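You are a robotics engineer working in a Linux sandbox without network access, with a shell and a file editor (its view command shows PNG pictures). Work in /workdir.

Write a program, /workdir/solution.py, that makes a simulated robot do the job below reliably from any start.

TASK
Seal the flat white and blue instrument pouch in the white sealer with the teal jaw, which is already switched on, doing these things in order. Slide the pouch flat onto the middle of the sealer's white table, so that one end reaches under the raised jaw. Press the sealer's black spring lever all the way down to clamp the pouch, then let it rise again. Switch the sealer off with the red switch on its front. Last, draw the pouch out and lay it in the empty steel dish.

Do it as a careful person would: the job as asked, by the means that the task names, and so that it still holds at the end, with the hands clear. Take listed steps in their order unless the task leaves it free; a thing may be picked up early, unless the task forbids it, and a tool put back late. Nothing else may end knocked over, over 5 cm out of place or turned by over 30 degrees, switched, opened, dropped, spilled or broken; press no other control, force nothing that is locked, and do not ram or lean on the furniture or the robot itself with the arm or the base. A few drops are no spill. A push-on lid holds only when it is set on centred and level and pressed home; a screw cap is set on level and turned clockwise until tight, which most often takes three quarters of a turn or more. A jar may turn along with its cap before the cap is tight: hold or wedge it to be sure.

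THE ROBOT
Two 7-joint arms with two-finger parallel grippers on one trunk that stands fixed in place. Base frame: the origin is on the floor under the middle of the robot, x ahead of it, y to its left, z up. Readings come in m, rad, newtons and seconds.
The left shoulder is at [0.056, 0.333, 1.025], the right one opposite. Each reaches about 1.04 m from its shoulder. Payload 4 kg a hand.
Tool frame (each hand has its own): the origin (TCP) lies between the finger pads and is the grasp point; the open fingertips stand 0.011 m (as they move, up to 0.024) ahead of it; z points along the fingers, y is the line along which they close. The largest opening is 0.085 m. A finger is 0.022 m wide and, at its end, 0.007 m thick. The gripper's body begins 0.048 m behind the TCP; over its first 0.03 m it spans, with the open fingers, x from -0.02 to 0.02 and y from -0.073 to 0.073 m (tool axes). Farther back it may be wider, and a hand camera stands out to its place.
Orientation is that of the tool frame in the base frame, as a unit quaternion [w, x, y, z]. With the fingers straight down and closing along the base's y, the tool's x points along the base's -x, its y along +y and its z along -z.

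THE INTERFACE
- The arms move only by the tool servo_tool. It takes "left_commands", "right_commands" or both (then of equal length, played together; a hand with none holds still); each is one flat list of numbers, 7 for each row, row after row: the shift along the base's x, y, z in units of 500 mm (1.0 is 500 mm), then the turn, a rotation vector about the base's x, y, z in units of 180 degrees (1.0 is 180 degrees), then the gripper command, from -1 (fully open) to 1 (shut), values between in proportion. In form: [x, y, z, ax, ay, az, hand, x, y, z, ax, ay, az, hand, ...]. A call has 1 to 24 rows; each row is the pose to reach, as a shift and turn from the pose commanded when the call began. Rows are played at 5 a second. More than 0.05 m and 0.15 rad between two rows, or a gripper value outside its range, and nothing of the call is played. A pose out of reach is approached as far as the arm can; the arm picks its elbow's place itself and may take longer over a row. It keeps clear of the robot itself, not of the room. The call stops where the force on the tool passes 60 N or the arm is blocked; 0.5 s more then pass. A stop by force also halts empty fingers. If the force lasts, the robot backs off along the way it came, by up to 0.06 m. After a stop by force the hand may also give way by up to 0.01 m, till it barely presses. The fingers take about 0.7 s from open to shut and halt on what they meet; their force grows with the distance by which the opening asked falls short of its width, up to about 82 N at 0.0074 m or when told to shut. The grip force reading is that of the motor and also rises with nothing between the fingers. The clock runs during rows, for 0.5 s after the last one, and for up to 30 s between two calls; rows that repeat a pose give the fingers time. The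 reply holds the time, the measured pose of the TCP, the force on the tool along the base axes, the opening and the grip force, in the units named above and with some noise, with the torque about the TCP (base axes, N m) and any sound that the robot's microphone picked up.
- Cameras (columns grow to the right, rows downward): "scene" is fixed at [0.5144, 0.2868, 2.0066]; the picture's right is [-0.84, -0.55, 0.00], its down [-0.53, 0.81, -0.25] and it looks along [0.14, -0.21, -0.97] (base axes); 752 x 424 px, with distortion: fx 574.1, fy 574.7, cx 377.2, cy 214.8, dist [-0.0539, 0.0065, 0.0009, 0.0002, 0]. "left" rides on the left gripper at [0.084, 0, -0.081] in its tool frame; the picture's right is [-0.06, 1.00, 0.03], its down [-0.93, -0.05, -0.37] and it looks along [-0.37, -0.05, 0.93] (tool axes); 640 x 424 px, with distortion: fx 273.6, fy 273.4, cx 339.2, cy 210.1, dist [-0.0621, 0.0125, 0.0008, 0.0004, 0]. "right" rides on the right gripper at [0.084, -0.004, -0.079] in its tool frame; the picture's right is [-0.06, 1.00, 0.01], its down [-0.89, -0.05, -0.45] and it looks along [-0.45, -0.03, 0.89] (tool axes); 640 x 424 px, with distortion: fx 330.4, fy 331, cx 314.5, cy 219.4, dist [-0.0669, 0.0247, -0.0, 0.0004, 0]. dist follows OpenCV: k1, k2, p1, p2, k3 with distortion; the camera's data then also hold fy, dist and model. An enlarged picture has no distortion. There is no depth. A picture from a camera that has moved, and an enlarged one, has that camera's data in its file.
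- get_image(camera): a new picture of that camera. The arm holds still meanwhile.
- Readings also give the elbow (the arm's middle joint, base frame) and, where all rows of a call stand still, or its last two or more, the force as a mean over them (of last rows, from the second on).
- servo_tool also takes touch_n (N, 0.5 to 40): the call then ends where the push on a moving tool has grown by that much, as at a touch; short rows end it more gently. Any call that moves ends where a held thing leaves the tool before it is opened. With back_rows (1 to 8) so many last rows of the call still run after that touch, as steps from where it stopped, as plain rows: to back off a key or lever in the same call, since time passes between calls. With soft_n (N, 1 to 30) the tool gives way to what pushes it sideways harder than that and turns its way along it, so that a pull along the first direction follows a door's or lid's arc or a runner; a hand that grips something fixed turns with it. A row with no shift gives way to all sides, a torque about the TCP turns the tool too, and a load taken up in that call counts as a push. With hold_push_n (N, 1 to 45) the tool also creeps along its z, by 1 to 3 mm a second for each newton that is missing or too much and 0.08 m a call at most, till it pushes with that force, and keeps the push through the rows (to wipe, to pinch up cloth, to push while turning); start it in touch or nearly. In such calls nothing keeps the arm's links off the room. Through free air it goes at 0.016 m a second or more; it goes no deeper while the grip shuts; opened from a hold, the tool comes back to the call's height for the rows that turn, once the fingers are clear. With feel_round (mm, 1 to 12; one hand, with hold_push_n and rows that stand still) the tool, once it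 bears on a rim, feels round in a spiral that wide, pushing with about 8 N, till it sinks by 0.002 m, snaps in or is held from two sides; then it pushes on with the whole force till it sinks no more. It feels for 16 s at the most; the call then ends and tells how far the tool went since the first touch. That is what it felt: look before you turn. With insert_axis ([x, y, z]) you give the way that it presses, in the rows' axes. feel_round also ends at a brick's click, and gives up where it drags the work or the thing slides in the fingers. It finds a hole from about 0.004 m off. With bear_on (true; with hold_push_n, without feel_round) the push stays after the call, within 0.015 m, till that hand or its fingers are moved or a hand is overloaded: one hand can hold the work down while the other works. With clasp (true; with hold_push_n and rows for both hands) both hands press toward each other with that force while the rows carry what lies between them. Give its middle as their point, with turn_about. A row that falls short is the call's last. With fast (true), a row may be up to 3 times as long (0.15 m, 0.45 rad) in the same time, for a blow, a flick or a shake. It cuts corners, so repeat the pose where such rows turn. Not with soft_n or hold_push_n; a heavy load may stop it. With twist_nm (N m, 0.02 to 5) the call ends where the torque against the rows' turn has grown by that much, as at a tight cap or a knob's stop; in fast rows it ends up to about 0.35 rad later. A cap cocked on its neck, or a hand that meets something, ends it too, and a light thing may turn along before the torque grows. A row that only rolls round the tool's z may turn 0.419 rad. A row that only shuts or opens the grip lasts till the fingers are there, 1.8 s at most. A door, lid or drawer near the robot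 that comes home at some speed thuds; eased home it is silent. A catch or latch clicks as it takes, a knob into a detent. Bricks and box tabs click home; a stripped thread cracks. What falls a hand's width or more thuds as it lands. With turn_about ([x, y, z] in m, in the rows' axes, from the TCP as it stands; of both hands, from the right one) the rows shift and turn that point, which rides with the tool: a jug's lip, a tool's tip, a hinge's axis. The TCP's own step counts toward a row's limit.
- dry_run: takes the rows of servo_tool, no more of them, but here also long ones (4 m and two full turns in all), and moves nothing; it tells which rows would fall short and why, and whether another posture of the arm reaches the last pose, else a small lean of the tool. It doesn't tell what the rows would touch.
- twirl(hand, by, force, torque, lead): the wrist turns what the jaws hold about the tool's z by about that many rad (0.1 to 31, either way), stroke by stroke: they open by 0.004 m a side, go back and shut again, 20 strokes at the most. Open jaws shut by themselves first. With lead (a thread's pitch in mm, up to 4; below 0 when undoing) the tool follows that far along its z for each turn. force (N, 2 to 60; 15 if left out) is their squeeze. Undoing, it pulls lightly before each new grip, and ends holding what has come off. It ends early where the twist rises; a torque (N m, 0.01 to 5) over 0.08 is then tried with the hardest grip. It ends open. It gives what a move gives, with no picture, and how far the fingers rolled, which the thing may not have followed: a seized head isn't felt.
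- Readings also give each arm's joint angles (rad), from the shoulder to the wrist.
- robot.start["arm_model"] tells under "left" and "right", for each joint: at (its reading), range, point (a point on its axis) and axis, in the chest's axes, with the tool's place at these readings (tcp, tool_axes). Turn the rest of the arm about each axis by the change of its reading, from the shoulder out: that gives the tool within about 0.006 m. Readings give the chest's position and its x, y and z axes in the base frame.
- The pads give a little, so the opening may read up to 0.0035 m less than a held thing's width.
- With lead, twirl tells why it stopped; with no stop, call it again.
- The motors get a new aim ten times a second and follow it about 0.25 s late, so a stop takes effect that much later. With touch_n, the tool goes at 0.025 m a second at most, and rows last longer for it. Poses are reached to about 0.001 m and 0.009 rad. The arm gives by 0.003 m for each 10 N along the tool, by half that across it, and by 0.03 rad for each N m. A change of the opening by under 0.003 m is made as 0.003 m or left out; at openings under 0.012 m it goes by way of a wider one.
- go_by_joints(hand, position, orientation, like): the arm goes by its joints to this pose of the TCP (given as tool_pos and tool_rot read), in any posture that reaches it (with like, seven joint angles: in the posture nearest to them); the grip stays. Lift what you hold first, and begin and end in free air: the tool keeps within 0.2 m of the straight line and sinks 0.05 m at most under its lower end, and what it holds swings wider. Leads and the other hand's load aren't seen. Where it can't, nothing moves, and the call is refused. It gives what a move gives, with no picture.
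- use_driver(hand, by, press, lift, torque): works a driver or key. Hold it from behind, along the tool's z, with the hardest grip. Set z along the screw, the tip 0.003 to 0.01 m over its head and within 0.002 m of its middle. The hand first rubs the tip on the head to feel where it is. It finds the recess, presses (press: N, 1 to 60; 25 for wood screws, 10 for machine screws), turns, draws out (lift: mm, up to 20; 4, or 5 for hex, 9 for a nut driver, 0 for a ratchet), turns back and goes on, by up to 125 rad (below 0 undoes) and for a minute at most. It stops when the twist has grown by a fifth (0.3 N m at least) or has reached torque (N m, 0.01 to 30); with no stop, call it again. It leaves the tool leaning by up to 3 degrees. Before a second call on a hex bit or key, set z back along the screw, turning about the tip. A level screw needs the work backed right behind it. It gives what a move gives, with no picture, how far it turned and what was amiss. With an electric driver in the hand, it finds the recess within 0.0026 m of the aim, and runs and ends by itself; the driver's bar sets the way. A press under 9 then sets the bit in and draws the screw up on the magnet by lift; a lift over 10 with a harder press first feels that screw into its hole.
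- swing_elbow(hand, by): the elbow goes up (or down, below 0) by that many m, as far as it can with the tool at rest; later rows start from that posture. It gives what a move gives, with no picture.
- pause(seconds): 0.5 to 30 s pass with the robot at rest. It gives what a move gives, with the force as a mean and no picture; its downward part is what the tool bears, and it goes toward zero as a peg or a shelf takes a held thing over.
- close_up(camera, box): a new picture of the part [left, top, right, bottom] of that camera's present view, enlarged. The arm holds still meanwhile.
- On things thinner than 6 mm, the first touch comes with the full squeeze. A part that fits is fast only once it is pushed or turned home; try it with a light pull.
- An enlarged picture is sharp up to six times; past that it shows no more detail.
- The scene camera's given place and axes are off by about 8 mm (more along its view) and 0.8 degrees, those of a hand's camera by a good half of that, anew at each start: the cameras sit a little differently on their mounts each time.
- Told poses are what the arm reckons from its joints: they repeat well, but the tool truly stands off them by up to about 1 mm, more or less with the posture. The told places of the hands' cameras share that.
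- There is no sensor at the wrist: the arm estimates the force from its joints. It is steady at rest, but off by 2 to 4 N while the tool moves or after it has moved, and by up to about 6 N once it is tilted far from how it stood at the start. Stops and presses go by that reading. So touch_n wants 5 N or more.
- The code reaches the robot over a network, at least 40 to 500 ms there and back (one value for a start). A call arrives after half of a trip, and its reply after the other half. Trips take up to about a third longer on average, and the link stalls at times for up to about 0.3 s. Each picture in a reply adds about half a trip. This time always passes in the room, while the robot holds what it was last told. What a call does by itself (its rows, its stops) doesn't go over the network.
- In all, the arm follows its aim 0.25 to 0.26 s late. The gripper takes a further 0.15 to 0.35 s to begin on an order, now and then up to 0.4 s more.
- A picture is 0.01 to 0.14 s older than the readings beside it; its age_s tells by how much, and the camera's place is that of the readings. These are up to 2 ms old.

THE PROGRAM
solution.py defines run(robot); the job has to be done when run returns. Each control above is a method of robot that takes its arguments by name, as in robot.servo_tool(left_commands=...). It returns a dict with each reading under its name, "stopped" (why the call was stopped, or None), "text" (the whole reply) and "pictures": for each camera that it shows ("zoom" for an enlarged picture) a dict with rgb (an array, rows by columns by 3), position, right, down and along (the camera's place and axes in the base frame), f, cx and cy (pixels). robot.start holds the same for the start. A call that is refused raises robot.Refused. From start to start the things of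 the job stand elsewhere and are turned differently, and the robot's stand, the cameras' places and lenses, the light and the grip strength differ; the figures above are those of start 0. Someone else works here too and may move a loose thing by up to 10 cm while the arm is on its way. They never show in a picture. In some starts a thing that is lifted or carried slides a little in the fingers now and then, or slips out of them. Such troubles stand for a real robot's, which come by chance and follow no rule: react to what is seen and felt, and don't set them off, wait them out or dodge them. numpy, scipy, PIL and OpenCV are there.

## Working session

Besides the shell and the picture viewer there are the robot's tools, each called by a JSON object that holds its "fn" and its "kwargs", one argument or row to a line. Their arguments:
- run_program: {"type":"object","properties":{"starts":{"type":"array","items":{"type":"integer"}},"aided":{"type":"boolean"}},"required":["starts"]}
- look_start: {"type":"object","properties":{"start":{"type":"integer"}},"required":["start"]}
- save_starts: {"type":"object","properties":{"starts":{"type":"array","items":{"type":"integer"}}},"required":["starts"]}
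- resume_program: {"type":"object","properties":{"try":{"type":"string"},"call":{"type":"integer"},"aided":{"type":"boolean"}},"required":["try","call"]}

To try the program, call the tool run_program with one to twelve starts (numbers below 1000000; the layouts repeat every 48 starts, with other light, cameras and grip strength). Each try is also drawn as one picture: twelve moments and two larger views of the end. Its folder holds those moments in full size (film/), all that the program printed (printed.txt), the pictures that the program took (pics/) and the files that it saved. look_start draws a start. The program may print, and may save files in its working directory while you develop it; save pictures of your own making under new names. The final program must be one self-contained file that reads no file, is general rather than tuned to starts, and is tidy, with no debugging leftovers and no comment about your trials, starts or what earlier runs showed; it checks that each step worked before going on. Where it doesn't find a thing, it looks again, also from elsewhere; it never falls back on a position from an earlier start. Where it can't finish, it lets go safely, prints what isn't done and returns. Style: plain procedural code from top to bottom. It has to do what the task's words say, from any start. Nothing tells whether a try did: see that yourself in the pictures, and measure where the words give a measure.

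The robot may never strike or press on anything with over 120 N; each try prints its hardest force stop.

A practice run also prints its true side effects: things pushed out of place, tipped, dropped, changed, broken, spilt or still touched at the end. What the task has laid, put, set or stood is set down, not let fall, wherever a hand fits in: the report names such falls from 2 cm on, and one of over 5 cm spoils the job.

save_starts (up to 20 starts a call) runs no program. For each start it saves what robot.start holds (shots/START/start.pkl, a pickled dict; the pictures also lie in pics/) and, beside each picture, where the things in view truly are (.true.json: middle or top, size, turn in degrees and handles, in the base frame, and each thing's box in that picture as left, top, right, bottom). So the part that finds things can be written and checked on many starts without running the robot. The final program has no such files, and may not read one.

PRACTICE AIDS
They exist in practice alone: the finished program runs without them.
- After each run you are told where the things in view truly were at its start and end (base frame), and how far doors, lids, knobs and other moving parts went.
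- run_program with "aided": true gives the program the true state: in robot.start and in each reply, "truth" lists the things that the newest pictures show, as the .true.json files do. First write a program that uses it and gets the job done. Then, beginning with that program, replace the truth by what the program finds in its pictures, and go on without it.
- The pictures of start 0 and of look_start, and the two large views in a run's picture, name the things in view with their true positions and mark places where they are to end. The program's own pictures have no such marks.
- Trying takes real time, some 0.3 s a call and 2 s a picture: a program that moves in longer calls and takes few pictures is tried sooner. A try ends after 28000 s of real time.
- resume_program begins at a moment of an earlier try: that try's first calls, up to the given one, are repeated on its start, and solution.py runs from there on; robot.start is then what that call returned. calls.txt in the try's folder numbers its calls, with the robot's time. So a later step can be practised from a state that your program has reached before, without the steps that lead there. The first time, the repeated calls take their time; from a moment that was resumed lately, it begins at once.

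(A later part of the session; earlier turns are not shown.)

View /workdir/view/a.png

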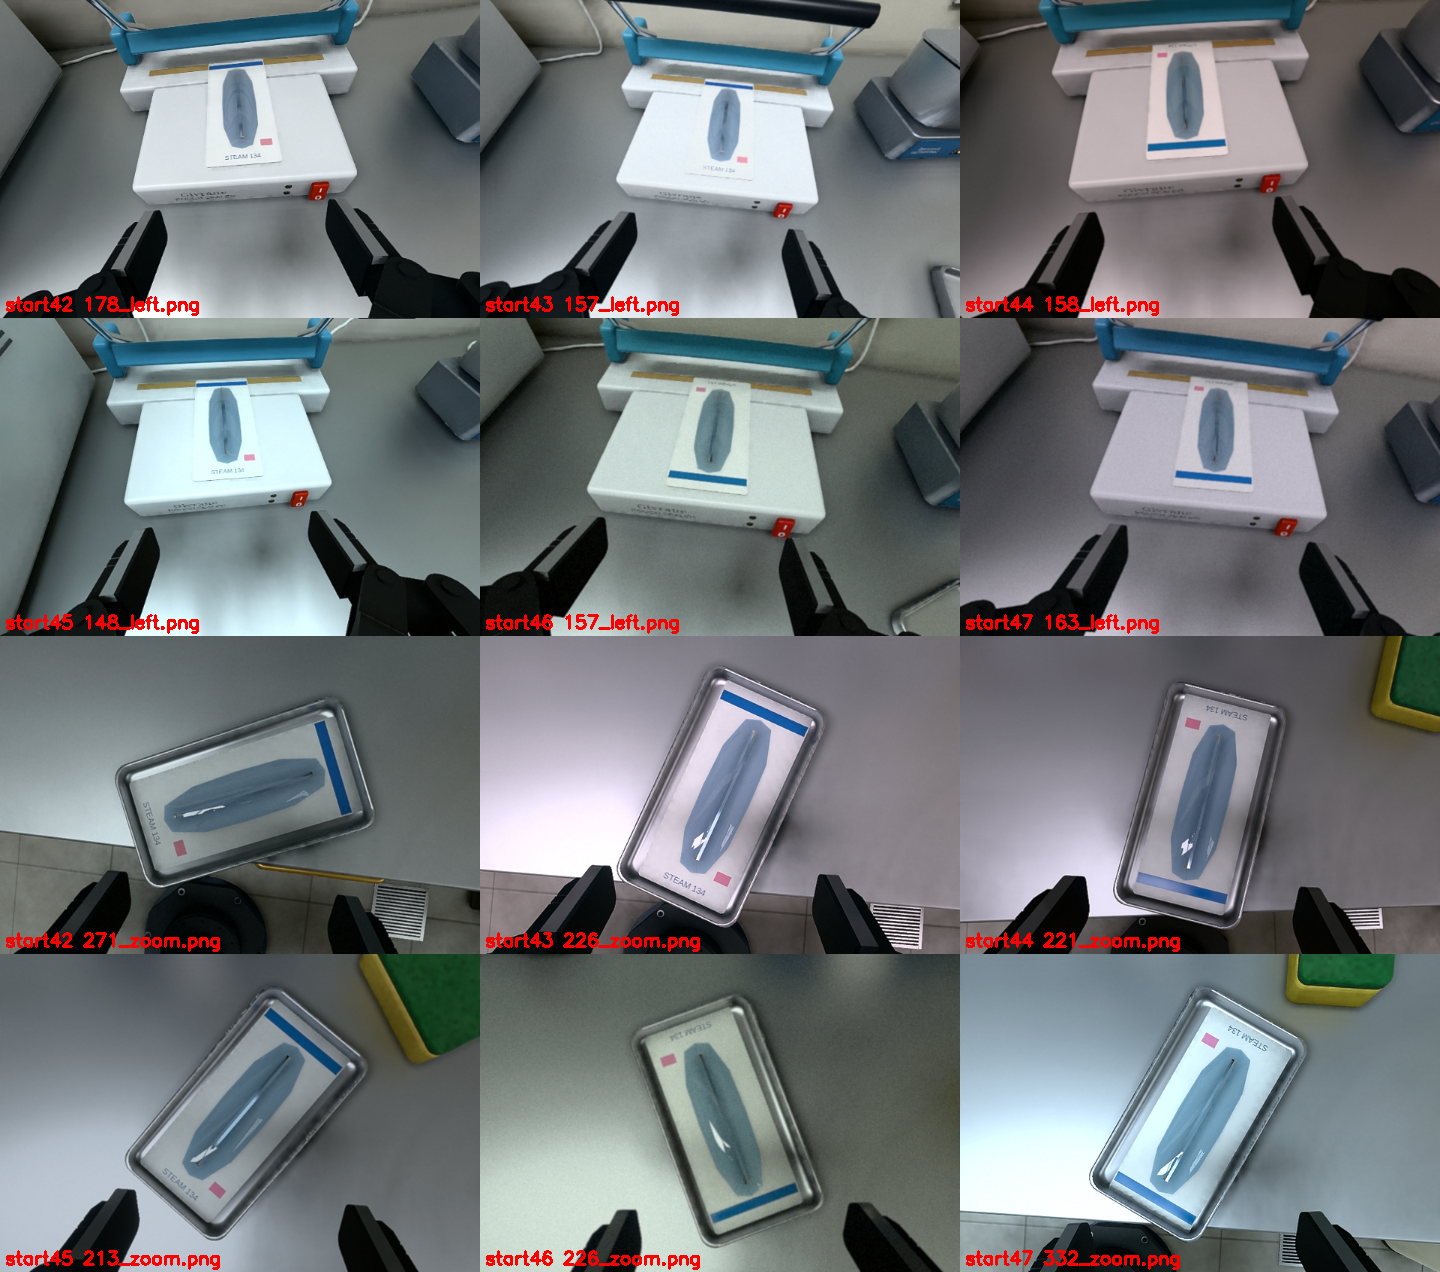

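```bash
cd /workdir && cmp solution.py dev/final_v1.py && wc -l solution.py && python3 -m py_compile solution.py && grep -nE "open\(|truth|imwrite|pickle|np\.save|np\.load" solution.py; ls runs/043_start47; cat runs/043_start47/printed.txt; tail -n 60 runs/043_start47/calls.txt | cut -c1-200
```

```text
1046 solution.py
calls.txt
film
film.png
pics
printed.txt
solution.py
lay_in_dish: the left hand fell short
lay_in_dish: the left hand was stopped (stopped in row 4 (left hand): the held thing left the tool; the commanded pose is now the measured one)
234 472.8 s get_image
235 477.3 s servo_tool
236 478.3 s servo_tool
237 480.6 s servo_tool
238 484.0 s servo_tool
239 491.2 s go_by_joints
240 491.3 s dry_run
241 495.7 s servo_tool
242 495.8 s get_image
243 499.9 s servo_tool
244 502.3 s servo_tool
245 502.4 s get_image
246 506.5 s servo_tool
247 507.3 s servo_tool
248 507.4 s dry_run
249 509.1 s servo_tool
250 509.2 s get_image
251 509.9 s dry_run
252 510.7 s servo_tool
253 510.8 s get_image
254 514.2 s servo_tool
255 516.7 s servo_tool
256 516.9 s get_image
257 520.4 s servo_tool
258 521.2 s servo_tool
259 521.3 s dry_run
260 522.9 s servo_tool
261 523.0 s get_image
262 524.7 s servo_tool
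263 527.6 s servo_tool
264 527.8 s get_image
265 529.0 s close_up
266 541.9 s go_by_joints
267 542.0 s dry_run
268 548.2 s servo_tool
269 552.2 s servo_tool
270 554.1 s servo_tool
271 556.2 s servo_tool
272 558.4 s servo_tool
273 560.6 s servo_tool
274 560.7 s get_image
275 561.9 s servo_tool
276 562.0 s get_image
277 562.5 s dry_run
278 564.6 s servo_tool
279 567.0 s servo_tool
280 568.6 s servo_tool
281 569.9 s servo_tool
282 575.5 s servo_tool
283 576.3 s servo_tool
284 578.3 s servo_tool
285 579.2 s servo_tool
286 584.6 s servo_tool
287 595.7 s go_by_joints
288 595.8 s dry_run
289 597.5 s servo_tool
290 597.6 s get_image
291 598.5 s close_up
292 599.7 s servo_tool
293 601.3 s servo_tool
```

View /workdir/runs/043_start47/film.png

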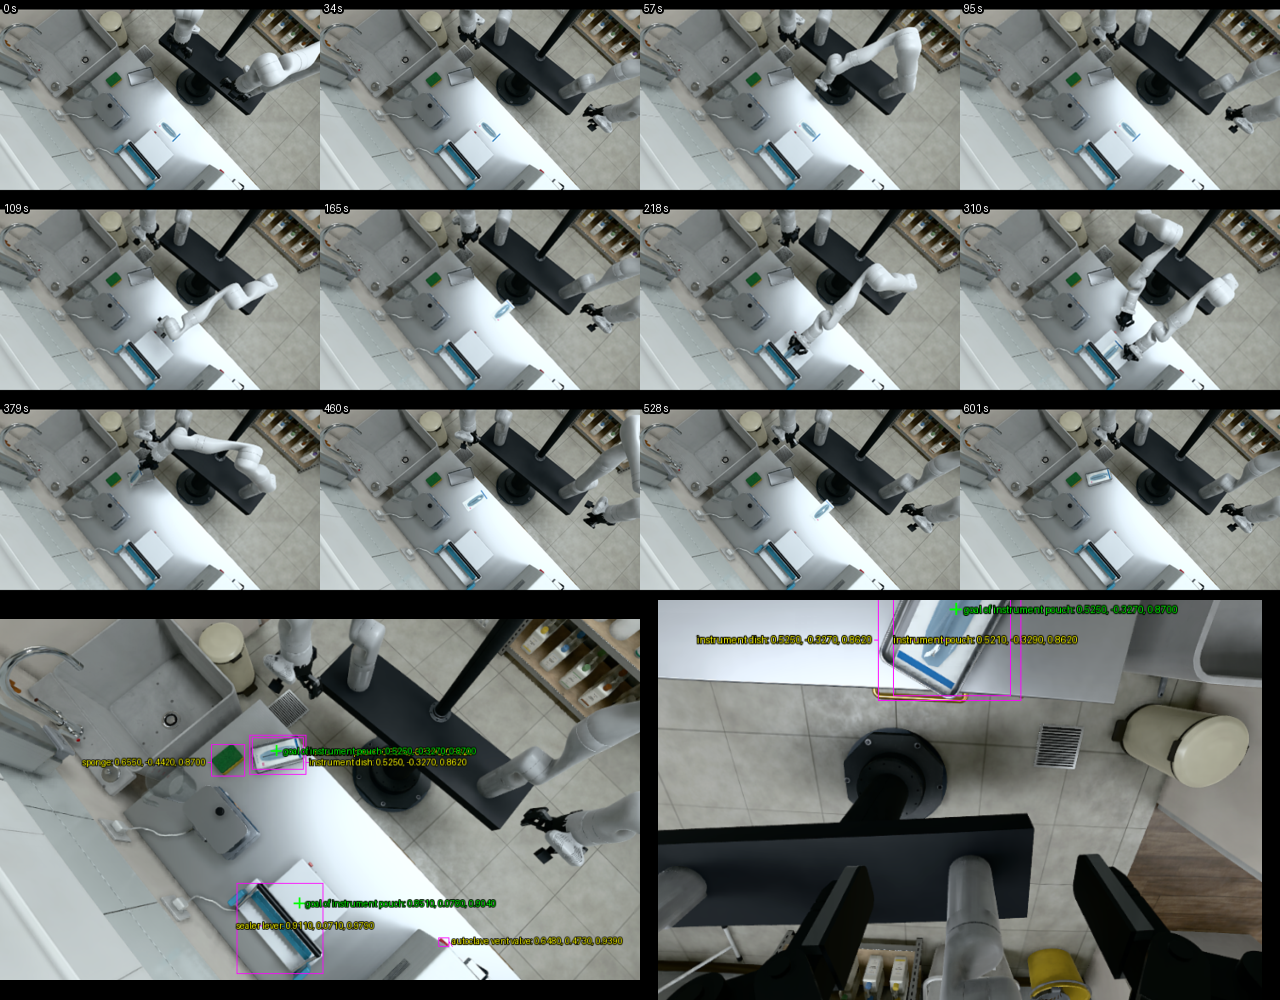

